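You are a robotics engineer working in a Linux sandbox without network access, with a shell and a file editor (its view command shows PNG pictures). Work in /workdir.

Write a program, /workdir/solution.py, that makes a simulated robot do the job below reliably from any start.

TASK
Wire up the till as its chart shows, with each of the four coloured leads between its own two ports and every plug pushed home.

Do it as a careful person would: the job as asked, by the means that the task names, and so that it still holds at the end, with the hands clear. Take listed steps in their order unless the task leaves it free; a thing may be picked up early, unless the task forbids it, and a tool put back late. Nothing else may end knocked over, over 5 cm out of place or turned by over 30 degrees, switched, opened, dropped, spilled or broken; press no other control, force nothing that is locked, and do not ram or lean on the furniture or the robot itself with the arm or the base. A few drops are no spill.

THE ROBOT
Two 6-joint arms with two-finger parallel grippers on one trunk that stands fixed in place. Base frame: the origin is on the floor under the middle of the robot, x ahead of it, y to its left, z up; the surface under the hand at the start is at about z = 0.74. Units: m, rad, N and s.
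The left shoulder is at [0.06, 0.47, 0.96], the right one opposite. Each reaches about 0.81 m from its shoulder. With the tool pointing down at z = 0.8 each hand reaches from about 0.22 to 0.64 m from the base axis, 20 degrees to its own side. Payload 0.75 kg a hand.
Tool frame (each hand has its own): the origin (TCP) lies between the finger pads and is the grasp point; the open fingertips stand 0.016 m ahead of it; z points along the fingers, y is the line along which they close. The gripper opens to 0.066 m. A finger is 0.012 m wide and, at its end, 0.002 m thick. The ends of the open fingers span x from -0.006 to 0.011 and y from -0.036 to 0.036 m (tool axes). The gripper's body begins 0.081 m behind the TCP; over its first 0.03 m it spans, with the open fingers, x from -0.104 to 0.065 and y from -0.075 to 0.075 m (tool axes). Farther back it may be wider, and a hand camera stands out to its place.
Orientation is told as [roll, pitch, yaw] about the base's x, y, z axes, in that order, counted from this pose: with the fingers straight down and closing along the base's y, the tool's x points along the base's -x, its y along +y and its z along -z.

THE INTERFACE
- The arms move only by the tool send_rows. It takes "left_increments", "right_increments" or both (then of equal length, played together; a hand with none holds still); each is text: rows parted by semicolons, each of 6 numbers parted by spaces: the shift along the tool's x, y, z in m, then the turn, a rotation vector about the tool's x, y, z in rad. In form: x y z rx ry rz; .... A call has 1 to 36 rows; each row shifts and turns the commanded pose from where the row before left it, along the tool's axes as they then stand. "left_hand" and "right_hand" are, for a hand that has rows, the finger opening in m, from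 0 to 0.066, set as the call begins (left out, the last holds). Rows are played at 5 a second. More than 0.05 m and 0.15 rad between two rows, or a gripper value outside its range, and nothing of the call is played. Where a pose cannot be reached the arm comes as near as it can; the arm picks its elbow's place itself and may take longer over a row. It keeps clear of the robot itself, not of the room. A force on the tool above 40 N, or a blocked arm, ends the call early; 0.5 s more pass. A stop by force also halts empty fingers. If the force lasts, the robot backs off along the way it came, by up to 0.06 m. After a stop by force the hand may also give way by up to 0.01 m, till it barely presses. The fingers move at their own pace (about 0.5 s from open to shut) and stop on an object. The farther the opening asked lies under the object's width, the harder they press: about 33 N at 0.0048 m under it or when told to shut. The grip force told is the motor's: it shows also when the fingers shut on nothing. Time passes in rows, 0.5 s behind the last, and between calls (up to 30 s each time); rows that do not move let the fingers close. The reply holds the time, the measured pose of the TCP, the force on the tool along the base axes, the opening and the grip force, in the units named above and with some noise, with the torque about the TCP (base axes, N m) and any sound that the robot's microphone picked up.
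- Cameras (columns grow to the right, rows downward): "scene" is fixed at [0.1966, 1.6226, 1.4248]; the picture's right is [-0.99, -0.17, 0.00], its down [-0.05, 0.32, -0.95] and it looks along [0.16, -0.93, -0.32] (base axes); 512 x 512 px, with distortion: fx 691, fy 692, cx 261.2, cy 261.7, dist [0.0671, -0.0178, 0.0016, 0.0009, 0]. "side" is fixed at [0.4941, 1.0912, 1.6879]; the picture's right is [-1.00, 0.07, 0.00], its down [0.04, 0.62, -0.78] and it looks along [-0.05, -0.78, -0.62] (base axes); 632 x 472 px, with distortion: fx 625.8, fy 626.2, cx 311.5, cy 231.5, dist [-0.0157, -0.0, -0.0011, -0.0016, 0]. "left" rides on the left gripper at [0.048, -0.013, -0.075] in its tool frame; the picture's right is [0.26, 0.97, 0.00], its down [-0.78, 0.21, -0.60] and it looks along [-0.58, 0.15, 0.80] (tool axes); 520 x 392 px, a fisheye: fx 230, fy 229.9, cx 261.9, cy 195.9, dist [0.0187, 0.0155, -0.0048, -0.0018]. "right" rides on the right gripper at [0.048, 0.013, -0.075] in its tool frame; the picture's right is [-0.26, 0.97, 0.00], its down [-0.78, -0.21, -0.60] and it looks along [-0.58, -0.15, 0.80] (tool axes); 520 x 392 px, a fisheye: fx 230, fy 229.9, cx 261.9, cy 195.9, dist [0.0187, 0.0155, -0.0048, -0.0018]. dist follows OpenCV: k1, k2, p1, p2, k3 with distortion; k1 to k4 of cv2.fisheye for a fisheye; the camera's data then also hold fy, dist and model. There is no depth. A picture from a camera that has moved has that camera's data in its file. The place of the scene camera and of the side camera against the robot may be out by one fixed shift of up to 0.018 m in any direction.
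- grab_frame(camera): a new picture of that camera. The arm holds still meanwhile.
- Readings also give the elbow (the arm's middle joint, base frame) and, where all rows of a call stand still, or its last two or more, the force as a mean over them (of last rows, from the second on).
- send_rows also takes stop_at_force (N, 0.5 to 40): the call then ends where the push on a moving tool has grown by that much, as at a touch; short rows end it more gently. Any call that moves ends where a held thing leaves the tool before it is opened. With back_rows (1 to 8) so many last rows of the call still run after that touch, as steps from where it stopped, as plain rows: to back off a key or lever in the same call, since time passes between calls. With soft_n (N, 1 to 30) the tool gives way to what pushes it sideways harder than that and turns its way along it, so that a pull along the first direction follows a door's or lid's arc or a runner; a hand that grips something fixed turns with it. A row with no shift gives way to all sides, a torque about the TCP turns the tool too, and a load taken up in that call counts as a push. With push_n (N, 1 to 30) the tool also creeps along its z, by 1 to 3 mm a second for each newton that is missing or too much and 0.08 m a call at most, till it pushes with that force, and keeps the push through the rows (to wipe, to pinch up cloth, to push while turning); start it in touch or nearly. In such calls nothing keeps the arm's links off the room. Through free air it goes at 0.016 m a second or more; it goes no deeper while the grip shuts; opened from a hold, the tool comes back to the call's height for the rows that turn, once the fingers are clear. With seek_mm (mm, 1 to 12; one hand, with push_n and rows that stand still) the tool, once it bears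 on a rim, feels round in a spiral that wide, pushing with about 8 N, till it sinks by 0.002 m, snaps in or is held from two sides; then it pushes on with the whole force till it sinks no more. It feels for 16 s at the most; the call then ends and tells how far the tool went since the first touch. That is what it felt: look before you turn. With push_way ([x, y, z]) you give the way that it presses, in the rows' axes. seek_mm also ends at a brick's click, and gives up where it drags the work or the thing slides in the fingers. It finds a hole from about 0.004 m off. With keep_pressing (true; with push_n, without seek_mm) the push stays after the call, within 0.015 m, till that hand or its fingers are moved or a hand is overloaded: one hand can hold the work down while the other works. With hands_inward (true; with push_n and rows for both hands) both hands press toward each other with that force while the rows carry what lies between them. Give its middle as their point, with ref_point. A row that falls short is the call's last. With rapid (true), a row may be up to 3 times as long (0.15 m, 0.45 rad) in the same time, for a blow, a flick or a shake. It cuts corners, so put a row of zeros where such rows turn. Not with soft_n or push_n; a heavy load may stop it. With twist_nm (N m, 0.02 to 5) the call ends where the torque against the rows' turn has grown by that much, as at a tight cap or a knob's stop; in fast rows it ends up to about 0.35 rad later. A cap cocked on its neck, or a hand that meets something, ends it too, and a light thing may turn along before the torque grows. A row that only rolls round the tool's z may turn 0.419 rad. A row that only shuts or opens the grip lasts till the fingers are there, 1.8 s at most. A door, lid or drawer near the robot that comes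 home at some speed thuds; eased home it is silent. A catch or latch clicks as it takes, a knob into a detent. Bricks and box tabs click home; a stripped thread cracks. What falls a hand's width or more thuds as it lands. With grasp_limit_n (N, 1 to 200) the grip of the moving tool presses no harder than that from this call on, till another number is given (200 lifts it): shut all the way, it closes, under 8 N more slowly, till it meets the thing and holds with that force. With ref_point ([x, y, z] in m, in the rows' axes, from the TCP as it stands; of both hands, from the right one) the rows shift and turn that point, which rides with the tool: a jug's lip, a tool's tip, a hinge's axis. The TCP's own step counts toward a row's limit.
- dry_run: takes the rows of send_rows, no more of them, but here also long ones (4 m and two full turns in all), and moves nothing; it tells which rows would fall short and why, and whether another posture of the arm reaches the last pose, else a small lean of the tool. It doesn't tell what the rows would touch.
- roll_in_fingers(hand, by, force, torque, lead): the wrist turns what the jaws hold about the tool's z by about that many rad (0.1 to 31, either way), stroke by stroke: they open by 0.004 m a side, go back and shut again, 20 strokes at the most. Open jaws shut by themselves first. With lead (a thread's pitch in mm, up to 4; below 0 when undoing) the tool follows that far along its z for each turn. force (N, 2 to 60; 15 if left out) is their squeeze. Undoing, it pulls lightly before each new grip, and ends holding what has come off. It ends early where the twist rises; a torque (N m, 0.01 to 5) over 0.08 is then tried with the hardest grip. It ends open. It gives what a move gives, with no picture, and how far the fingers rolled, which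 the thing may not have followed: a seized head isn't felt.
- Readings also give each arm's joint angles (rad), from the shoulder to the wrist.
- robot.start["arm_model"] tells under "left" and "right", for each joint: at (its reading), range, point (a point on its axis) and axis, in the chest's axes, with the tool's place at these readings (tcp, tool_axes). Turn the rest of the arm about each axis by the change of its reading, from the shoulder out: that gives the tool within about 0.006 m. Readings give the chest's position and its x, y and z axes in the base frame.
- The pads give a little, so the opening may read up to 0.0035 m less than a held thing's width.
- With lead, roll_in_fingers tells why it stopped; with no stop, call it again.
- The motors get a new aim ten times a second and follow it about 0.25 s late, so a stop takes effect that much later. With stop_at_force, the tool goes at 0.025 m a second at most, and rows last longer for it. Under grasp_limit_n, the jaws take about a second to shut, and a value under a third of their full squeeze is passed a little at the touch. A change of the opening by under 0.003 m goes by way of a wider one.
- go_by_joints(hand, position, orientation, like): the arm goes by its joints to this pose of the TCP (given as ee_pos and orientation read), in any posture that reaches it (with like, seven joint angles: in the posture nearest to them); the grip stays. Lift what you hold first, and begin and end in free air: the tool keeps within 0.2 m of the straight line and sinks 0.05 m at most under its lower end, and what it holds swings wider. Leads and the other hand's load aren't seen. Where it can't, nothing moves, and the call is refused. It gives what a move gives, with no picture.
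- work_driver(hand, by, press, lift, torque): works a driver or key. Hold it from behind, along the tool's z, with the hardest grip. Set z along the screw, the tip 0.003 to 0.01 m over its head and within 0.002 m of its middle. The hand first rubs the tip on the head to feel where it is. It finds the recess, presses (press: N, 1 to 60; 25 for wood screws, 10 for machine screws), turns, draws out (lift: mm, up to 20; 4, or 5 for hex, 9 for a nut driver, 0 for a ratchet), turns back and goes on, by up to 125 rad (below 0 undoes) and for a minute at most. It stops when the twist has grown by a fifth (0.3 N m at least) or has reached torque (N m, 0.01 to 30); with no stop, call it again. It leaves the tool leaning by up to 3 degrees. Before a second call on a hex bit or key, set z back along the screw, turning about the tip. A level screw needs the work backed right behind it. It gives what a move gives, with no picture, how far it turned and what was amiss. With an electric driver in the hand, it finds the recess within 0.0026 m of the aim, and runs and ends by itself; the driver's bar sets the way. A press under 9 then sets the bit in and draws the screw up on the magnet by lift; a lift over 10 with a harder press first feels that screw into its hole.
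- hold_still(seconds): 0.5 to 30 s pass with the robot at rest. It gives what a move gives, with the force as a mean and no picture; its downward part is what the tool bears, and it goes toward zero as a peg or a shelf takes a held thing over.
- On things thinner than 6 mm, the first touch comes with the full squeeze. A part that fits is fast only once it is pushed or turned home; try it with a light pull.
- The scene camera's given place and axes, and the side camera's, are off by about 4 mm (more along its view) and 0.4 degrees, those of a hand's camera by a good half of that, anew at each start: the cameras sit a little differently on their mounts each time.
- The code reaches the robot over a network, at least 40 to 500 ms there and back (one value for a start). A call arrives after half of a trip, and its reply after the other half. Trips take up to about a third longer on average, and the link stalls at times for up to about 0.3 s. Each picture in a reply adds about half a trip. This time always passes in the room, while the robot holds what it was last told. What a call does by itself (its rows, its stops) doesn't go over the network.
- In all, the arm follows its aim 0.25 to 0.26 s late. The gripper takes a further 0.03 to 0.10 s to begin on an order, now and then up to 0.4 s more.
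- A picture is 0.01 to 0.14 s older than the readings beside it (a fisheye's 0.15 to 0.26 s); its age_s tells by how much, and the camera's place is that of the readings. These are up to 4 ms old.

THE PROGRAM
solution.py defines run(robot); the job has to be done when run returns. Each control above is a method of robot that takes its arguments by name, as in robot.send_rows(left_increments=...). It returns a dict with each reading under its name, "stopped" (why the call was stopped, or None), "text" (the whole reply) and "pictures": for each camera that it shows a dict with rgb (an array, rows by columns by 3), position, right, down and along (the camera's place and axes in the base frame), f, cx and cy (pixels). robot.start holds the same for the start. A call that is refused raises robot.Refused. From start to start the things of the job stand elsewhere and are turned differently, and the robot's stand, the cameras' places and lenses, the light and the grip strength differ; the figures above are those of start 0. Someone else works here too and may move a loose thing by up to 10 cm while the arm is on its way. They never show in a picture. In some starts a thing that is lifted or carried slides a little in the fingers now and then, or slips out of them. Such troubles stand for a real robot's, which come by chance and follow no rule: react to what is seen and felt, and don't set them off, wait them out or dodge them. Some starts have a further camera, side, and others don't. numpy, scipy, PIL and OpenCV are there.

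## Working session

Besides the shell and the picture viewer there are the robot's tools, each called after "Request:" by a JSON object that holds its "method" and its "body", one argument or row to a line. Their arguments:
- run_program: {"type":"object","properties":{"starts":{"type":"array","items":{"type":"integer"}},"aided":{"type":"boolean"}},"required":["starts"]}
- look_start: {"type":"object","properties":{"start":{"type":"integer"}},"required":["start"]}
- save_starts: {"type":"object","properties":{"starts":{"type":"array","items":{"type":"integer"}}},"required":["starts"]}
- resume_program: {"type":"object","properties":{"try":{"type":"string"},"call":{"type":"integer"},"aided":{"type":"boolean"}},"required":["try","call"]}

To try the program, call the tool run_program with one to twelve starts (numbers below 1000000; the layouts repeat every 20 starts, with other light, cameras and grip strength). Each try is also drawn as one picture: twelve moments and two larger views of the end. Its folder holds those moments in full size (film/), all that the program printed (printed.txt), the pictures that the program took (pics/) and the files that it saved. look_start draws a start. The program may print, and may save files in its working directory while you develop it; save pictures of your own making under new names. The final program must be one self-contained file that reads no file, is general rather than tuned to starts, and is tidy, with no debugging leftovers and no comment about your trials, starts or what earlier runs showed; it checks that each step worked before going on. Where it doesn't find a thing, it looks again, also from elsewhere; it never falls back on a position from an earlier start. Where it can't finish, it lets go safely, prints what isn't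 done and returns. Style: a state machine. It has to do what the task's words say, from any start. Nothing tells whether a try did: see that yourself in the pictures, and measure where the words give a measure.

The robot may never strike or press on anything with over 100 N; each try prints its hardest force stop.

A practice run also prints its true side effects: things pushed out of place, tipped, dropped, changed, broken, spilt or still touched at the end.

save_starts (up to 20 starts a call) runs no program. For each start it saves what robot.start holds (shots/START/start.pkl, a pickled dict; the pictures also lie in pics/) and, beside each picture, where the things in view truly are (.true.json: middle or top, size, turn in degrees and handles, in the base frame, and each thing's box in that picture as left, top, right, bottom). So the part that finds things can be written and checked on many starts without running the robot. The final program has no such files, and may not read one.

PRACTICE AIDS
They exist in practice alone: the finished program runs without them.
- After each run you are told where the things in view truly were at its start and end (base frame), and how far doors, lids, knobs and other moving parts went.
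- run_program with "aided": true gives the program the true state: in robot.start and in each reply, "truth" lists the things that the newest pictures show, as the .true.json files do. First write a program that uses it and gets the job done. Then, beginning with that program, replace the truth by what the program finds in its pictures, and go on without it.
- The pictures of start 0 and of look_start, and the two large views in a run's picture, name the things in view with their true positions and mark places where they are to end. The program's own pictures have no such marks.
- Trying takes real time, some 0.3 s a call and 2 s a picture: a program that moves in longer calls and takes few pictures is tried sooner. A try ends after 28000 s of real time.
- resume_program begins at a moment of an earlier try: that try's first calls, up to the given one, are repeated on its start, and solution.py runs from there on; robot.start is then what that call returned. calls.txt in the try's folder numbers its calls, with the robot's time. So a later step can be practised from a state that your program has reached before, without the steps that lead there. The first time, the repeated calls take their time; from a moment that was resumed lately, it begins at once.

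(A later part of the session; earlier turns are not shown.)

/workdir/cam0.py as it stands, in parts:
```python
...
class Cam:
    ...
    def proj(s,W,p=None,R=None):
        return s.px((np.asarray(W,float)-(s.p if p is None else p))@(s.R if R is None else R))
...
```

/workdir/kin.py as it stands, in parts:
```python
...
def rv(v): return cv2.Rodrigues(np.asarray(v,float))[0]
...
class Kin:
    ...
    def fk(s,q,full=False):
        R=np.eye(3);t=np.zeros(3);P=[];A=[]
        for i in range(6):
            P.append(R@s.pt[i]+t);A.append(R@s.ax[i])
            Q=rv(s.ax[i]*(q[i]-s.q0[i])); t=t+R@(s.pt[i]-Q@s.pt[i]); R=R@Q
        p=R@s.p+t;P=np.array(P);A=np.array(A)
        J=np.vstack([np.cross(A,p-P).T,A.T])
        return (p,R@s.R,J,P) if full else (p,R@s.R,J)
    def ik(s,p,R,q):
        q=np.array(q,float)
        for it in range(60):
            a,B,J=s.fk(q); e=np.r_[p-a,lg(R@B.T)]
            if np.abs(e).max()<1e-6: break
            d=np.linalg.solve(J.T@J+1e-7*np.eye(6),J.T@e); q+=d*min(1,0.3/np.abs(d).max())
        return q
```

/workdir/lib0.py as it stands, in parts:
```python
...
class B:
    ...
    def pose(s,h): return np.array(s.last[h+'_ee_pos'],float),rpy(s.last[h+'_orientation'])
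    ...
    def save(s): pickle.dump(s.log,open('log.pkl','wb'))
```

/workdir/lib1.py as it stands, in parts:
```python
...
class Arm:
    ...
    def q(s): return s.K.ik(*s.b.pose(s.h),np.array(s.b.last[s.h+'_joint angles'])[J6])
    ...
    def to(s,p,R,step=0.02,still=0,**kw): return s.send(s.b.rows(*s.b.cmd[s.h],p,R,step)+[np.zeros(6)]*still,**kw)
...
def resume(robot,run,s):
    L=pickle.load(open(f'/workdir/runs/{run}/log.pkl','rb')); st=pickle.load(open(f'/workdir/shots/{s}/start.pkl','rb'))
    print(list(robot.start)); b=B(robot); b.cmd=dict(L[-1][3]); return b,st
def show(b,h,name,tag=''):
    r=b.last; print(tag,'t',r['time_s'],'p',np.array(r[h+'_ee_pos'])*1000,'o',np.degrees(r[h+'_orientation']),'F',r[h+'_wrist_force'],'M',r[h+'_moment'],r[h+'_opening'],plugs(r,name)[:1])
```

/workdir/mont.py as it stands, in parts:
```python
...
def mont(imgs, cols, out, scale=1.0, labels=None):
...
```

View /workdir/v/a.png

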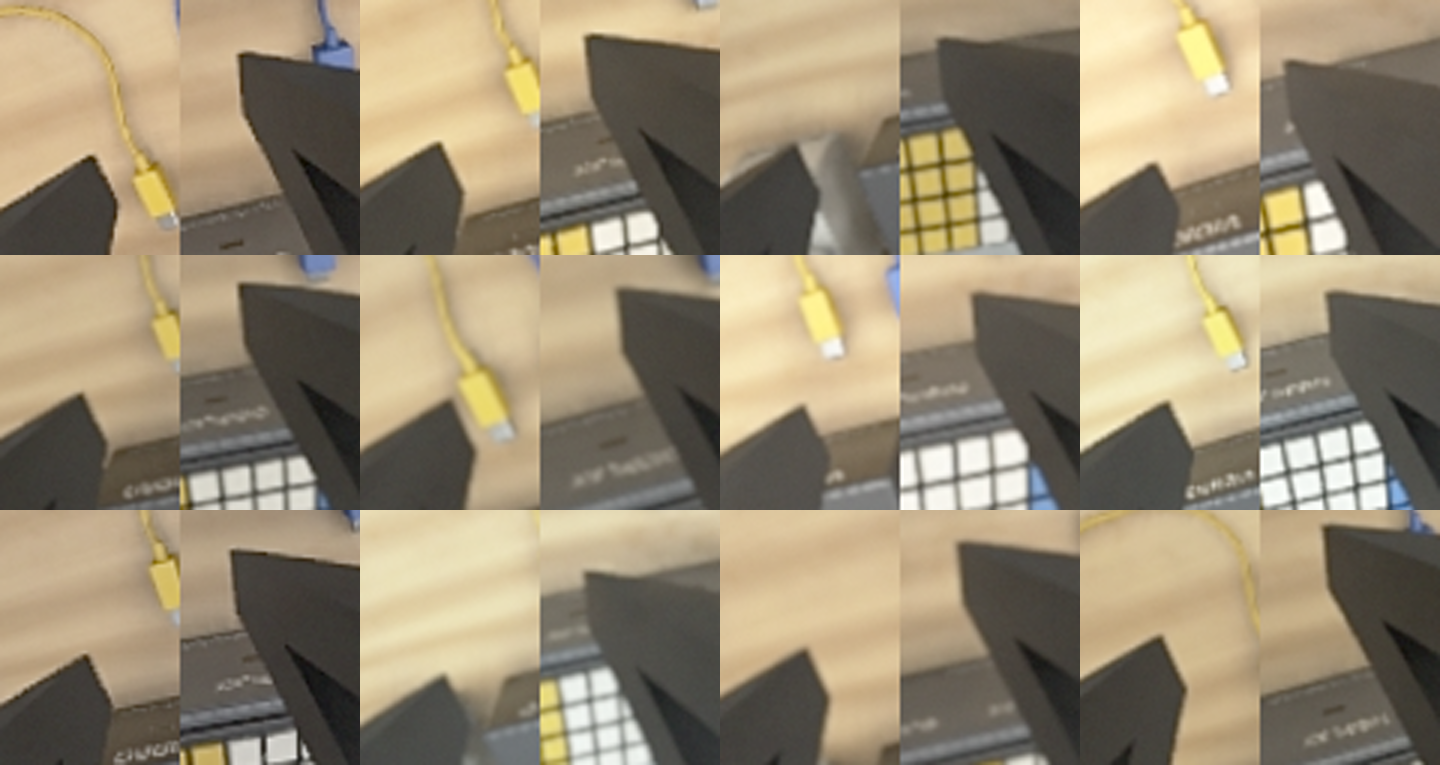

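```bash
cd /workdir; cat > e7.py <<'E'
import sys; sys.path.insert(0,'/workdir')
from lib1 import *
def run(robot):
    b,st=resume(robot,'005_start1',1); h='left'; K=Kin(st,h); a=Arm(b,h,K)
    p,R=b.cmd[h]; a.to(p-[0.03,0,0],R); qc=K.ik(*b.cmd[h],a.q()); t0=time.time()
    np.set_printoptions(precision=1)
    for j,seq in((0,[4,4]+[1]*8+[0]*3+[-4,-4]+[-1]*5),(1,[30,10]+[1]*7+[-20,-10,-5]+[-1]*5),(2,[10,5]+[1]*6+[-10,-5]+[-1]*5)):
        for d in seq:
            q0=a.q(); p0=b.pose(h)[0]; qc[j]+=d/1000; a.to(*K.fk(qc)[:2],still=2); q=a.q()
            print(j,'%3d'%d,'lag',((qc-q)*1000).round(0),'dq',((q-q0)*1000)[:3],'dp',(b.pose(h)[0]-p0)*1000)
    print(time.time()-t0); b.save()
E
cp e7.py solution.py
```

```text
(no output)
```

Request:
{"method": "resume_program", "body": {
  "try": "005_start1",
  "call": 35
}}

```text
start 1: the program ran to its end; ended at 123 s after 53 calls; force stops 0; side effects: tw grey lead a is still touched; picture: runs/008_start1/film.png
truly, at the start (base frame, m): red lead middle [0.318, 0.33, 0.752]; red plug middle [0.407, 0.392, 0.756], turned -90.0 degrees; red plug middle [0.407, 0.268, 0.756], turned -90.0 degrees; grey lead middle [0.318, 0.15, 0.752]; grey plug middle [0.406, 0.212, 0.756], turned -90.0 degrees; grey plug middle [0.406, 0.088, 0.756], turned -90.0 degrees; blue lead middle [0.308, -0.08, 0.752]; blue plug middle [0.406, 0.03, 0.756], turned -90.0 degrees; blue plug middle [0.406, -0.19, 0.756], turned -90.0 degrees; yellow lead middle [0.308, -0.355, 0.752]; yellow plug middle [0.408, -0.245, 0.756], turned -90.0 degrees; yellow plug middle [0.408, -0.465, 0.756], turned -90.0 degrees; receipt printer middle [0.537, 0.19, 0.819], turned -90.0 degrees; till kit board middle [0.434, -0.035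, 0.759], turned -90.0 degrees; till computer middle [0.537, -0.05, 0.798], turned -90.0 degrees; customer display middle [0.537, -0.27, 0.842], turned -90.0 degrees
truly, at the end (base frame, m): red lead middle [0.318, 0.33, 0.752]; red plug middle [0.407, 0.392, 0.756], turned -90.0 degrees; red plug middle [0.407, 0.268, 0.756], turned -90.0 degrees; grey lead middle [0.326, 0.124, 0.765]; grey plug middle [0.423, 0.152, 0.792], turned -90.0 degrees; grey plug middle [0.406, 0.086, 0.756], turned -82.0 degrees; blue lead middle [0.308, -0.08, 0.752]; blue plug middle [0.406, 0.03, 0.756], turned -90.0 degrees; blue plug middle [0.406, -0.19, 0.756], turned -90.0 degrees; yellow lead middle [0.308, -0.355, 0.752]; yellow plug middle [0.408, -0.245, 0.756], turned -90.0 degrees; yellow plug middle [0.408, -0.465, 0.756], turned -90.0 degrees; receipt printer middle [0.537, 0.19, 0.819], turned -90.0 degrees; till kit board middle [0.434, -0.035, 0.759], turned -90.0 degrees; backup battery middle [0.537, 0.34, 0.819], turned -90.0 degrees; till computer middle [0.537, -0.05, 0.798], turned -90.0 degrees
]
1  10 lag [ 3. -6. -1. -7. -3.  6.] dq [0.5 7.3 0.2] dp [-0.8  1.  -3.4]
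1   1 lag [ 3. -8.  1. -8. -2.  4.] dq [ 0.3  3.4 -1.9] dp [ 0.   0.  -1.1]
1   1 lag [ 3. -7. -0. -4. -3. -3.] dq [0.2 0.3 1.3] dp [-0.1  0.  -0.2]
1   1 lag [ 1. -7.  0. -6. -2. -0.] dq [ 1.3  1.  -0.6] dp [-0.5 -0.4 -0.4]
1   1 lag [ 1. -6. -0. -5. -3. -2.] dq [0.1 0.2 0.6] dp [-0.1  0.1 -0.2]
1   1 lag [ 1. -6. -1. -4. -3. -5.] dq [0.2 0.4 0.2] dp [-0.1  0.  -0.2]
1   1 lag [ 0. -5. -1.  1. -3. -5.] dq [0.9 0.3 0.7] dp [-0.1 -0.4  0. ]
1   1 lag [ -0.  -6.  -3.   9.  -3. -12.] dq [0.4 1.6 1.9] dp [-0.1  0.3 -0.7]
1 -20 lag [  0. -26.  -3.  -5.  -3.   5.] dq [-0.7 -0.  -0.1] dp [-0.8  1.  -0.9]
1 -10 lag [  1. -36.  -2.   1.  -4.  -2.] dq [-0.5  0.1 -0.9] dp [ 0.7 -0.6  0.5]
1  -5 lag [  0. -41.  -3.  -1.  -3.   2.] dq [ 0.3 -0.3  0.5] dp [-0.3  0.3 -0.1]
1  -1 lag [  0. -41.  -1.  -4.  -2.   3.] dq [ 0.  -0.6 -1.5] dp [ 0.2 -0.3  0.5]
1  -1 lag [ -1. -41.  -1.  -7.   1.   7.] dq [ 1.4 -1.4 -0.7] dp [-0.2 -0.2  0.8]
1  -1 lag [ -0. -40.  -0.  -8.  -0.   8.] dq [-0.5 -1.2 -0.2] dp [ 0.2 -0.2  0.5]
1  -1 lag [ -0. -41.  -1.  -3.  -1.   3.] dq [-0.  -0.5  0.8] dp [ 0.2 -0.1  0.3]
1  -1 lag [ -1. -42.   0.  -7.   2.   5.] dq [ 0.7  0.  -1.6] dp [ 0.  -0.2  0.3]
2  10 lag [ -1. -42.   7.  -6.   2.   2.] dq [ 0.1 -0.   3.2] dp [-0.6  1.  -0.7]
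2   5 lag [ -1. -41.   1.   1.   2.  -6.] dq [-0.1 -1.1 11.4] dp [-1.8  3.1 -1.9]
2   1 lag [ -1. -40.   1.   1.   2.  -6.] dq [ 0.1 -0.5  0.6] dp [-0.1  0.1  0.1]
2   1 lag [ -1. -39.   1.   5.   1.  -8.] dq [-0.5 -1.2  1. ] dp [ 0.2 -0.1  0.4]
2   1 lag [  0. -38.   2.   5.  -0. -11.] dq [-0.6 -0.9  0.7] dp [0.1 0.2 0.2]
2   1 lag [  0. -37.   1.   7.  -1. -12.] dq [-0.1 -1.1  1.8] dp [-0.2  0.1  0.1]
2   1 lag [  0. -37.   1.   8.  -2. -12.] dq [-0.1 -0.4  0.9] dp [-0.1  0.2  0. ]
2   1 lag [ -1. -36.  -0.   3.  -0. -13.] dq [ 1.  -0.9  2. ] dp [-0.9  0.7 -0.3]
2 -10 lag [ -0. -36.  -5.  -8.   1.   6.] dq [-0.5  0.1 -5. ] dp [ 0.4 -0.7  0.5]
2  -5 lag [ -1. -36.  -4.  -9.   2.   3.] dq [ 0.4 -0.3 -6.3] dp [ 1.3 -2.   1.8]
2  -1 lag [ -1. -35.  -3.  -9.   2.   2.] dq [ 0.1 -0.3 -1.3] dp [ 0.3 -0.4  0.5]
2  -1 lag [ -0. -34.  -4.  -9.   0.   4.] dq [-0.6 -1.  -0.7] dp [ 0.3 -0.4  0.5]
2  -1 lag [ -0. -33.  -5.  -5.  -1.   1.] dq [-0.1 -0.8  0.4] dp [ 0.3 -0.3  0.5]
2  -1 lag [ -0. -33.  -5.  -6.  -1.   1.] dq [ 0.  -0.4 -0.8] dp [ 0.1 -0.3  0.3]
2  -1 lag [ -0. -32.  -6.  -7.  -1.   5.] dq [-0.1 -0.6 -0.4] dp [ 0.1 -0.2  0.3]
140.88376474380493
```

```bash
cd /workdir; sed -n 2,32p runs/008_start1/printed.txt | cut -c1-130
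```

```text
0   4 lag [  6. -40.  -2.   1.  -7.  -5.] dq [4.5 0.3 1.3] dp [-1.3 -0.6 -0.1]
0   4 lag [  2. -38.  -4.   2.  -4.  -5.] dq [ 7.8 -1.7  1.7] dp [-2.4 -2.   0.6]
0   1 lag [  3. -38.  -3.  -3.  -2.   2.] dq [ 0.8 -0.5 -0.9] dp [-0.3 -0.1  0.2]
0   1 lag [  3. -36.  -2.  -6.  -1.   5.] dq [ 0.2 -1.2 -1.2] dp [ 0.1 -0.2  0.7]
0   1 lag [  0. -36.  -2.  -4.   1.   1.] dq [ 4.2 -0.3  0.4] dp [-1.1 -1.1  0.3]
0   1 lag [  0. -36.  -1.  -7.   2.   2.] dq [ 1.  -0.4 -0.8] dp [-0.2 -0.3  0.3]
0   1 lag [  0. -36.   0.  -9.   3.   4.] dq [ 0.9  0.2 -1.5] dp [-0.1 -0.5  0.2]
0   1 lag [  1. -35.  -1.  -4.   3.  -0.] dq [ 0.3 -0.7  0.8] dp [ 0.1 -0.3  0.4]
0   1 lag [  1. -34.  -0.  -4.  -3.   1.] dq [ 1.1 -0.7 -0.4] dp [-0.6 -1.6  0.1]
0   1 lag [  2. -35.   1.  -6.  -2.   1.] dq [ 0.3  0.  -0.6] dp [0.  0.1 0.1]
0   0 lag [  2. -33.  -1.  -4.  -4.  -0.] dq [-0.6 -1.2  1.4] dp [0.  0.  0.2]
0   0 lag [  2. -33.  -1.  -4.  -4.  -0.] dq [ 0.2 -0.4  0.2] dp [-0.1  0.   0.1]
0   0 lag [  2. -32.  -1.  -6.  -3.   2.] dq [-0.  -1.3  0. ] dp [0.  0.  0.5]
0  -4 lag [ -2. -31.  -2.  -6.  -3.   4.] dq [-0.3 -0.3  0.6] dp [0.  0.3 0. ]
0  -4 lag [ -3. -32.  -1.  -7.  -3.   6.] dq [-2.9  0.3 -0.6] dp [1.  0.9 0. ]
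0  -1 lag [ -1. -31.  -3.  -5.  -3.   7.] dq [-2.5 -0.9  1.4] dp [0.6 1.  0.1]
0  -1 lag [  1. -31.  -2.  -8.  -5.  11.] dq [-3.5  0.1 -0.7] dp [ 0.9  0.9 -0.2]
0  -1 lag [  1. -30.  -2.  -8.  -3.  11.] dq [-1.2 -0.7 -0.3] dp [0.7 0.6 0.6]
0  -1 lag [  1. -29.  -3.  -6.  -5.  10.] dq [-0.8 -1.1  1.2] dp [0.1 0.  0.2]
0  -1 lag [  3. -29.  -1. -13.  -2.  13.] dq [-3.3  0.4 -1.8] dp [ 1.   1.6 -0.1]
1  30 lag [ 4. -8. -1. -7. -4.  8.] dq [-0.2  8.7 -0.2] dp [-0.2  0.4 -3.6]
1  10 lag [ 3. -6. -1. -7. -3.  6.] dq [0.5 7.3 0.2] dp [-0.8  1.  -3.4]
1   1 lag [ 3. -8.  1. -8. -2.  4.] dq [ 0.3  3.4 -1.9] dp [ 0.   0.  -1.1]
1   1 lag [ 3. -7. -0. -4. -3. -3.] dq [0.2 0.3 1.3] dp [-0.1  0.  -0.2]
1   1 lag [ 1. -7.  0. -6. -2. -0.] dq [ 1.3  1.  -0.6] dp [-0.5 -0.4 -0.4]
1   1 lag [ 1. -6. -0. -5. -3. -2.] dq [0.1 0.2 0.6] dp [-0.1  0.1 -0.2]
1   1 lag [ 1. -6. -1. -4. -3. -5.] dq [0.2 0.4 0.2] dp [-0.1  0.  -0.2]
1   1 lag [ 0. -5. -1.  1. -3. -5.] dq [0.9 0.3 0.7] dp [-0.1 -0.4  0. ]
1   1 lag [ -0.  -6.  -3.   9.  -3. -12.] dq [0.4 1.6 1.9] dp [-0.1  0.3 -0.7]
1 -20 lag [  0. -26.  -3.  -5.  -3.   5.] dq [-0.7 -0.  -0.1] dp [-0.8  1.  -0.9]
1 -10 lag [  1. -36.  -2.   1.  -4.  -2.] dq [-0.5  0.1 -0.9] dp [ 0.7 -0.6  0.5]
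```

```bash
cd /workdir; cat > an2.py <<'E'
import pickle,numpy as np
from lib1 import *; from mont import *
from scipy.sparse import lil_matrix
np.set_printoptions(precision=1)
V=[]
for s in range(20):
    st=pickle.load(open(f'shots/{s}/start.pkl','rb'))
    for h in('left','right'):
        c=Cam(st['pictures'][h]); p=np.array(st[h+'_ee_pos']); R=rpy(st[h+'_orientation']); V.append([c,R.T@(c.p-p),R.T@c.R,h,0.033])
for h in('left','right'):
    P=np.array([v[1] for v in V if v[3]==h]); Rm=Rot.from_matrix([v[2] for v in V if v[3]==h]); print(h,P.mean(0)*1000,P.std(0)*1000,Rm.mean().as_matrix().round(4).tolist(),(Rm*Rm.mean().inv()).as_rotvec().std(0)*1000)
g=np.array([6,2,16, -6,0,16, 5,14,-8, -6,0,-10.])/1000   # near corner, far corner, point on the outer edge, point on the far edge
def samples(g,o):
    A,B,C,Dd=g.reshape(4,3)+[0,o,0]; t=np.linspace(.15,.85,6)[:,None]
    P=np.vstack([C+(A-C)*t,A+(B-A)*t,B+(Dd-B)*t]); T=np.repeat([A-C,B-A,Dd-B],6,0)
    return np.vstack([P,P*[1,-1,1]]),np.vstack([T,-T*[1,-1,1]])
X=np.zeros((40,6))
for it,rng in enumerate((12,10,6,4,3,3)):
    M=[]
    for (c,p,R,h,o),x in zip(V,X):
        P,T=samples(g,o); pp=p+x[:3]; RR=rv(x[3:])@R; uv=c.proj(P,pp,RR); t=c.proj(P+T*.01,pp,RR)-uv; t/=np.linalg.norm(t,axis=1)[:,None]; n=np.c_[-t[:,1],t[:,0]]
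        s=np.arange(-rng-2,rng+2.1,.5); G=(uv[:,None]+n[:,None]*s[None,:,None]).astype(np.float32); I=cv2.remap(cv2.GaussianBlur(c.g,(0,0),.8),G[...,0],G[...,1],cv2.INTER_LINEAR)
        d=I[:,2:]-I[:,:-2]; k=d.argmax(1); ins=I[np.arange(len(I)),np.maximum(k-4,0)]; ok=(d.max(1)>10)&(ins<55)&(k>0)&(k<d.shape[1]-1)
        M.append((ok,uv+n*s[1:-1][k][:,None],n))
    def f(v):
        G=v[:12];o=[]
        for (c,p,R,h,op),x,(ok,uv,n) in zip(V,v[12:].reshape(-1,6),M): o+= [((c.proj(samples(G,op)[0],p+x[:3],rv(x[3:])@R)-uv)*n).sum(1)*ok/.4,x[:3]/.0015,x[3:]/.003]
        return np.concatenate(o+[(G[[2,8,11,10]]-[.016,-.008,-.010,0])/[.003,1e-4,1e-4,3e-4],G[[4]]/3e-4])
    S=lil_matrix((40*42+5,252)); S[:,:12]=1
    for i in range(40): S[i*42:(i+1)*42,12+6*i:18+6*i]=1
    r=least_squares(f,np.r_[g,X.ravel()],jac_sparsity=S,loss='soft_l1',x_scale='jac',max_nfev=15); g=r.x[:12];X=r.x[12:].reshape(-1,6)
    print(it,sum(m[0].sum() for m in M),np.median(np.abs(r.fun[r.fun!=0]))*.4,g*1000,X.mean(0)*1000,X.std(0)*1000,np.abs(X).max(0)*1000)
ims=[]
for (c,p,R,h,o),x in list(zip(V,X))[:6]:
    im=cv2.resize((255*(c.rgb[110:230,130:400,::-1]/255.)**.6).astype(np.uint8),None,fx=2,fy=2)
    for u in c.proj(samples(g,o)[0],p+x[:3],rv(x[3:])@R): cv2.circle(im,tuple(((u-[130,110]+.25)*2).round().astype(int).tolist()),1,(0,0,255),-1)
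    ims.append(im)
mont(ims,3,'v/a.png')
E
time python3 an2.py
```

```text
left [ 47.6 -12.6 -75. ] [0.4 0.4 0.2] [[0.2562, -0.7759, -0.5764], [0.9666, 0.2056, 0.1527], [0.0, -0.5963, 0.8027]] [1.1 1.  1.2]
right [ 47.6  12.7 -73.8] [0.4 0.3 0.3] [[-0.2558, -0.7759, -0.5766], [0.9667, -0.2051, -0.1529], [0.0004, -0.5965, 0.8026]] [1.1 1.2 1.2]
0 861 0.43600825718809966 [  8.3   0.7  18.5  -4.3   0.6  13.4  10.   18.5  -8.   -8.6   0.9 -10. ] [-1.  -0.2 -0.5 -1.  -0.4  1.2] [1.6 1.2 2.4 4.7 2.3 5.7] [ 5.6  3.3  6.9 16.8  8.6 26.3]
1 1100 0.23723143966664845 [  8.9  -0.   17.7  -1.5  -0.2  17.   13.8  12.7  -8.  -10.1   2.  -10. ] [-0.3 -0.  -0.2  0.  -0.   1.6] [1.8 1.3 2.5 1.6 0.9 9.4] [ 6.   4.   8.   4.6  4.3 56.8]
2 1122 0.18857946519056915 [  9.1  -0.1  17.3  -0.9  -0.3  16.8  13.9  11.9  -8.   -9.7   1.8 -10. ] [-0.2 -0.1 -0.2 -0.3  0.1  0.8] [1.8 1.4 2.6 1.8 1.1 4.1] [5.6 4.1 9.4 6.4 5.8 9.2]
3 1130 0.10882987106567268 [ 10.8  -1.3  13.8   1.4  -1.7  12.9  14.9   9.1  -8.   -6.7   0.4 -10. ] [ 0.1 -0.2 -0.3 -0.5  0.   0.5] [1.8 1.5 2.8 1.8 0.7 4.7] [ 5.2  3.6 12.   9.8  1.5 17. ]
4 1111 0.08588331426145925 [ 10.8  -1.3  13.8   1.4  -1.8  12.8  14.9   9.1  -8.   -6.8   0.5 -10. ] [ 0.1 -0.1 -0.3 -0.4  0.   0.5] [1.8 1.5 2.8 2.1 0.6 4.8] [ 5.1  3.6 12.5 11.6  2.6 19.3]
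5 1117 0.06647191928221374 [ 10.8  -1.4  13.7   1.5  -1.8  12.6  14.7   9.7  -8.   -6.8   0.5 -10. ] [ 0.1 -0.1 -0.3 -0.4  0.   0.5] [1.8 1.5 2.9 2.2 0.6 5. ] [ 5.1  3.5 12.6 12.1  2.8 22. ]
real	0m23.676s
user	0m13.840s
sys	0m8.521s
```

View /workdir/v/a.png

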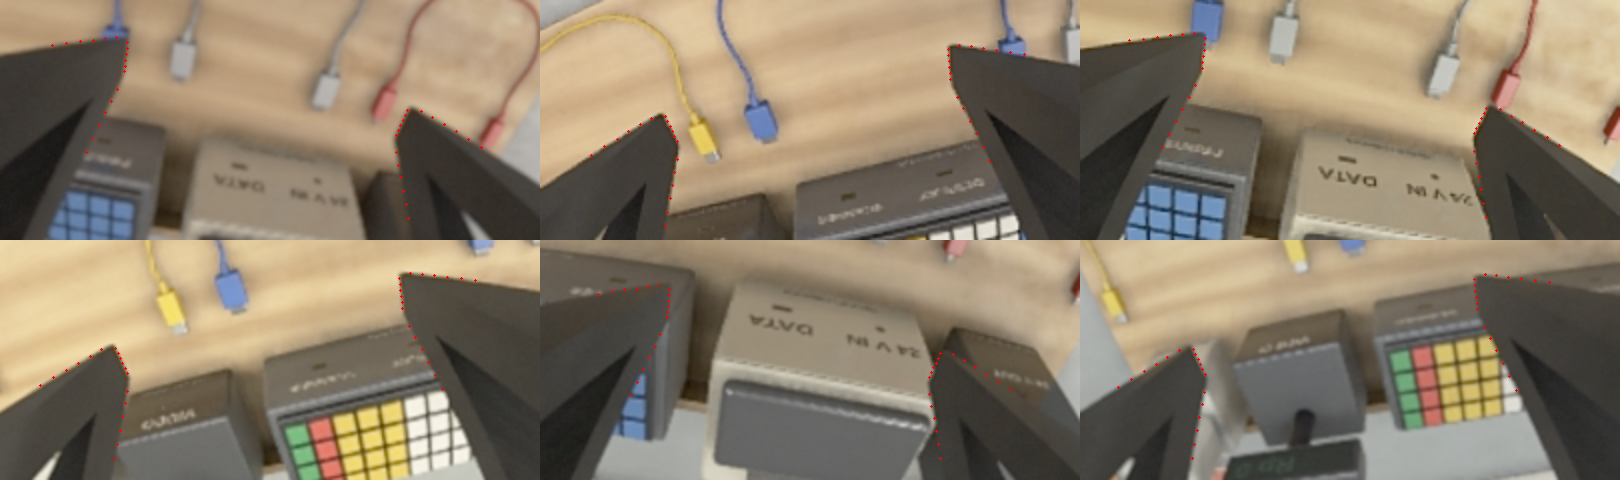

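```bash
cd /workdir && ls && wc -l *.py && cat kin.py cam0.py lib0.py lib1.py
```

```text
__pycache__
an1.py
an2.py
ba.pkl
ba.py
cam0.py
e1.py
e2.py
e3.py
e4.py
e5.py
e6.py
e7.py
font0.py
kin.py
lib0.py
lib1.py
mont.py
pics
runs
shots
solution.py
start0
trk0.py
v
   26 an1.py
   38 an2.py
   34 ba.py
   24 cam0.py
   15 e1.py
   13 e2.py
   26 e3.py
   21 e4.py
   12 e5.py
   20 e6.py
   11 e7.py
   53 font0.py
   27 kin.py
   33 lib0.py
   50 lib1.py
   15 mont.py
   11 solution.py
   53 trk0.py
  482 total
import numpy as np
from scipy.spatial.transform import Rotation as Rot
import cv2
J6=[0,1,3,4,5,6]
def rv(v): return cv2.Rodrigues(np.asarray(v,float))[0]
def lg(R): return Rot.from_matrix(R).as_rotvec()
class Kin:
    def __init__(s,start,h):
        m=start['arm_model'][h]; c=np.array(start['chest position']); A=np.array(start['chest axes']).T
        s.q0=np.array(m['at'])[J6]; s.rng=np.array(m['range'])[J6]
        s.pt=np.array(m['point'])[J6]@A.T+c; s.ax=np.array(m['axis'])[J6]@A.T; s.ax/=np.linalg.norm(s.ax,axis=1)[:,None]
        s.p=A@np.array(m['tcp'])+c; U,_,V=np.linalg.svd(A@np.array(m['tool_axes']).T); s.R=U@V
    def fk(s,q,full=False):
        R=np.eye(3);t=np.zeros(3);P=[];A=[]
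        for i in range(6):
            P.append(R@s.pt[i]+t);A.append(R@s.ax[i])
            Q=rv(s.ax[i]*(q[i]-s.q0[i])); t=t+R@(s.pt[i]-Q@s.pt[i]); R=R@Q
        p=R@s.p+t;P=np.array(P);A=np.array(A)
        J=np.vstack([np.cross(A,p-P).T,A.T])
        return (p,R@s.R,J,P) if full else (p,R@s.R,J)
    def ik(s,p,R,q):
        q=np.array(q,float)
        for it in range(60):
            a,B,J=s.fk(q); e=np.r_[p-a,lg(R@B.T)]
            if np.abs(e).max()<1e-6: break
            d=np.linalg.solve(J.T@J+1e-7*np.eye(6),J.T@e); q+=d*min(1,0.3/np.abs(d).max())
        return q
import numpy as np, cv2
from kin import rv,lg
class Cam:
    def __init__(s,p):
        s.rgb=p['rgb']; s.p=np.array(p['position'],float); U,_,V=np.linalg.svd(np.array([p['right'],p['down'],p['along']]).T); s.R=U@V
        s.f=np.array([p['f'],p.get('fy',p['f'])]); s.c=np.array([p['cx'],p['cy']]); s.k=np.array(p['dist']); s.fish=p.get('model')=='fisheye'
        s.g=cv2.cvtColor(s.rgb,cv2.COLOR_RGB2GRAY).astype(np.float32)
    def px(s,X):
        if s.fish:
            r=np.hypot(X[...,0],X[...,1])+1e-12; t=np.arctan2(r,X[...,2]); t2=t*t; k=s.k
            d=t*(1+t2*(k[0]+t2*(k[1]+t2*(k[2]+t2*k[3]))))/r
            return X[...,:2]*d[...,None]*s.f+s.c
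        x=X[...,0]/X[...,2];y=X[...,1]/X[...,2];r2=x*x+y*y;k=s.k;a=1+r2*(k[0]+r2*(k[1]+r2*k[4]))
        return np.stack([x*a+2*k[2]*x*y+k[3]*(r2+2*x*x),y*a+k[2]*(r2+2*y*y)+2*k[3]*x*y],-1)*s.f+s.c
    def proj(s,W,p=None,R=None):
        return s.px((np.asarray(W,float)-(s.p if p is None else p))@(s.R if R is None else R))
    def ray(s,uv):
        m=(np.asarray(uv,float)-s.c)/s.f; d=np.hypot(m[...,0],m[...,1])+1e-12; t=d.copy();k=s.k
        for _ in range(8): t2=t*t; t=d/(1+t2*(k[0]+t2*(k[1]+t2*(k[2]+t2*k[3]))))
        return np.concatenate([m/d[...,None]*np.sin(t)[...,None],np.cos(t)[...,None]],-1)
    def warp(s,W,img=None,p=None,R=None,interp=cv2.INTER_CUBIC):
        uv=s.proj(W,p,R).astype(np.float32); return cv2.remap(s.rgb if img is None else img,uv[...,0],uv[...,1],interp)
def face_grid(fx,y0,y1,z0,z1,res):
    Y,Z=np.meshgrid(np.arange(y0,y1,-res),np.arange(z0,z1,-res)); return np.stack([np.full_like(Y,fx),Y,Z],-1)
import numpy as np, pickle, time, os
from scipy.spatial.transform import Rotation as Rot
R0=np.diag([-1.,1,-1])
def rpy(r): return Rot.from_euler('xyz',r).as_matrix()@R0
def torpy(R): return Rot.from_matrix(R@R0).as_euler('xyz')
class B:
    def __init__(s,robot):
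        s.r=robot; s.last=robot.start; s.log=[]
        s.cmd={h:(np.array(robot.start[h+'_ee_pos'],float),rpy(robot.start[h+'_orientation'])) for h in('left','right')}
    def pose(s,h): return np.array(s.last[h+'_ee_pos'],float),rpy(s.last[h+'_orientation'])
    def rec(s,kind,rep,**kw):
        if 'left_ee_pos' in rep: s.last=rep
        s.log.append((kind,kw,rep,dict(s.cmd))); return rep
    def rows(s,p0,Ra,p1,Rb,step=0.03,rs=0.1,n=None):
        rv=Rot.from_matrix(Ra.T@Rb).as_rotvec()
        if n is None: n=max(1,int(np.ceil(max(np.linalg.norm(p1-p0)/step,np.linalg.norm(rv)/rs))))
        out=[];R=Ra
        for i in range(n):
            out.append(np.r_[R.T@(p1-p0)/n,rv/n]); R=R@Rot.from_rotvec(rv/n).as_matrix()
        return out
    def txt(s,rows): return '; '.join(' '.join('%.6f'%v for v in r) for r in rows)
    def go(s,h,p,R,step=0.03,still=0,frm=None,**kw):
        p=np.array(p,float); p0,Ra=s.cmd[h] if frm is None else frm
        rows=s.rows(p0,Ra,p,R,step)+[np.zeros(6)]*still
        for i in range(0,len(rows),36):
            rep=s.r.send_rows(**{h+'_increments':s.txt(rows[i:i+36])},**kw)
        s.cmd[h]=(p,R); s.rec('go',rep,h=h,**kw)
        q,Q=s.pose(h)
        print('go',h,p.round(4),'t',rep['time_s'],'err mm',((q-p)*1000).round(1),'deg',np.degrees(Rot.from_matrix(Q@R.T).as_rotvec()).round(2),'F',rep[h+'_wrist_force'],'op',rep[h+'_opening'],rep['stopped'])
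        return rep
    def pic(s,cam,tag=''):
        return s.rec('pic',s.r.grab_frame(camera=cam),cam=cam,tag=tag)
    def save(s): pickle.dump(s.log,open('log.pkl','wb'))
import sys; sys.path.insert(0,'/workdir')
from kin import *; from lib0 import *; from trk0 import *
np.set_printoptions(precision=2,suppress=True,linewidth=200)
def extra(rep): return [l for l in rep['text'].split('\n') if not l.startswith(('stops so far','left_','right_','chest','time_s','left joints','right joints'))]
class Arm:
    def __init__(s,b,h,K):
        s.b=b;s.h=h;s.K=K;s.lag=np.array([[2.5,-3,2,3,4,3],[-2.5,-30,-11,-3,-6,-3]])*1e-3; s.off=(np.zeros(3),np.eye(3))
    def q(s): return s.K.ik(*s.b.pose(s.h),np.array(s.b.last[s.h+'_joint angles'])[J6])
    def send(s,rows,**kw):
        b=s.b; rep=b.r.send_rows(**{s.h+'_increments':b.txt(rows)},**kw); p,R=b.cmd[s.h]
        for r in rows: p=p+R@r[:3]; R=R@rv(r[3:])
        b.cmd[s.h]=(p,R); b.rec('go',rep,h=s.h,**kw); e=extra(rep)
        if e: print('   ',e)
        if rep['stopped'] or 'out of reach' in rep['text']: b.cmd[s.h]=b.pose(s.h)
        return rep
    def to(s,p,R,step=0.02,still=0,**kw): return s.send(s.b.rows(*s.b.cmd[s.h],p,R,step)+[np.zeros(6)]*still,**kw)
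    def read2true(s):
        p,R=s.b.pose(s.h); return p+s.off[0],s.off[1]@R
    def reach(s,p,R,n=1,tol=0.0005,step=0.02,**kw):
        p=p-s.off[0]; R=s.off[1].T@R; errs=[]
        for it in range(n):
            q=s.q(); qd=s.K.ik(p,R,q); qc=s.K.ik(*s.b.cmd[s.h],q); dq=qd-q
            mv=np.abs(dq)>np.array([.7,.7,.7,3,2,3])*1e-3; k=(dq<0).astype(int); lag=s.lag[k,np.arange(6)]
            qn=np.where(mv,qd+lag,qc)
            s.to(*s.K.fk(qn)[:2],step,**kw); q2=s.q()
            for i in range(6):
                if mv[i]:
                    seen=qn[i]-q2[i]; moved=(q2[i]-q[i])*np.sign(dq[i])>0.001
                    s.lag[k[i],i]+=(0.9 if i==1 else 0.5 if i==2 else 0.25)*(seen-s.lag[k[i],i])
            a,A=s.b.pose(s.h); e=a-p; errs.append((e*1000).round(1).tolist())
            if np.linalg.norm(e)<tol: break
        print('reach',errs,np.degrees(lg(A@R.T)),'F',s.b.last[s.h+'_wrist_force'])
    def look(s,li,kit,tag=''):
        rep=s.b.pic(s.h,(tag,li,kit)); c=Cam(rep['pictures'][s.h]); p,R=s.b.pose(s.h)
        p0=p+s.off[0]+s.off[1]@(c.p-p)-kit; R0=s.off[1]@c.R
        r=track(c,p0,R0,li,LINES)
        if r is None: print('look failed'); return rep
        x=r[0]; D=rv(x[3:])@R0@c.R.T; s.off=(p0+x[:3]+kit+D@(p-c.p)-p,D)
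        print('look',tag,len(r[2]),'off',s.off[0]*1000,np.degrees(lg(D)),'sd',np.sqrt(np.diag(r[1]))*np.r_[[1000]*3,[57.3]*3]); return rep
def tilt(th,yaw=0): return rpy([0,-np.radians(th),np.radians(yaw)])
def flip(b,h,K):
    sg=1 if h=='left' else -1; p=np.array([0.35,sg*0.40,1.0]); o=[0,-np.radians(75),0]
    q=K.ik(p,rpy(o),[0.5,-0.5,2.5,0,-0.5,0])
    b.rec('gbj',b.r.go_by_joints(hand=h,position=p.tolist(),orientation=o,like=np.insert(q,2,0).tolist())); b.cmd[h]=(p,rpy(o))
def plugs(rep,name): return [(t['centre'],t.get('yaw'),t.get('tilt')) for t in rep['truth'] if t['name']==name]
def resume(robot,run,s):
    L=pickle.load(open(f'/workdir/runs/{run}/log.pkl','rb')); st=pickle.load(open(f'/workdir/shots/{s}/start.pkl','rb'))
    print(list(robot.start)); b=B(robot); b.cmd=dict(L[-1][3]); return b,st
def show(b,h,name,tag=''):
    r=b.last; print(tag,'t',r['time_s'],'p',np.array(r[h+'_ee_pos'])*1000,'o',np.degrees(r[h+'_orientation']),'F',r[h+'_wrist_force'],'M',r[h+'_moment'],r[h+'_opening'],plugs(r,name)[:1])
```

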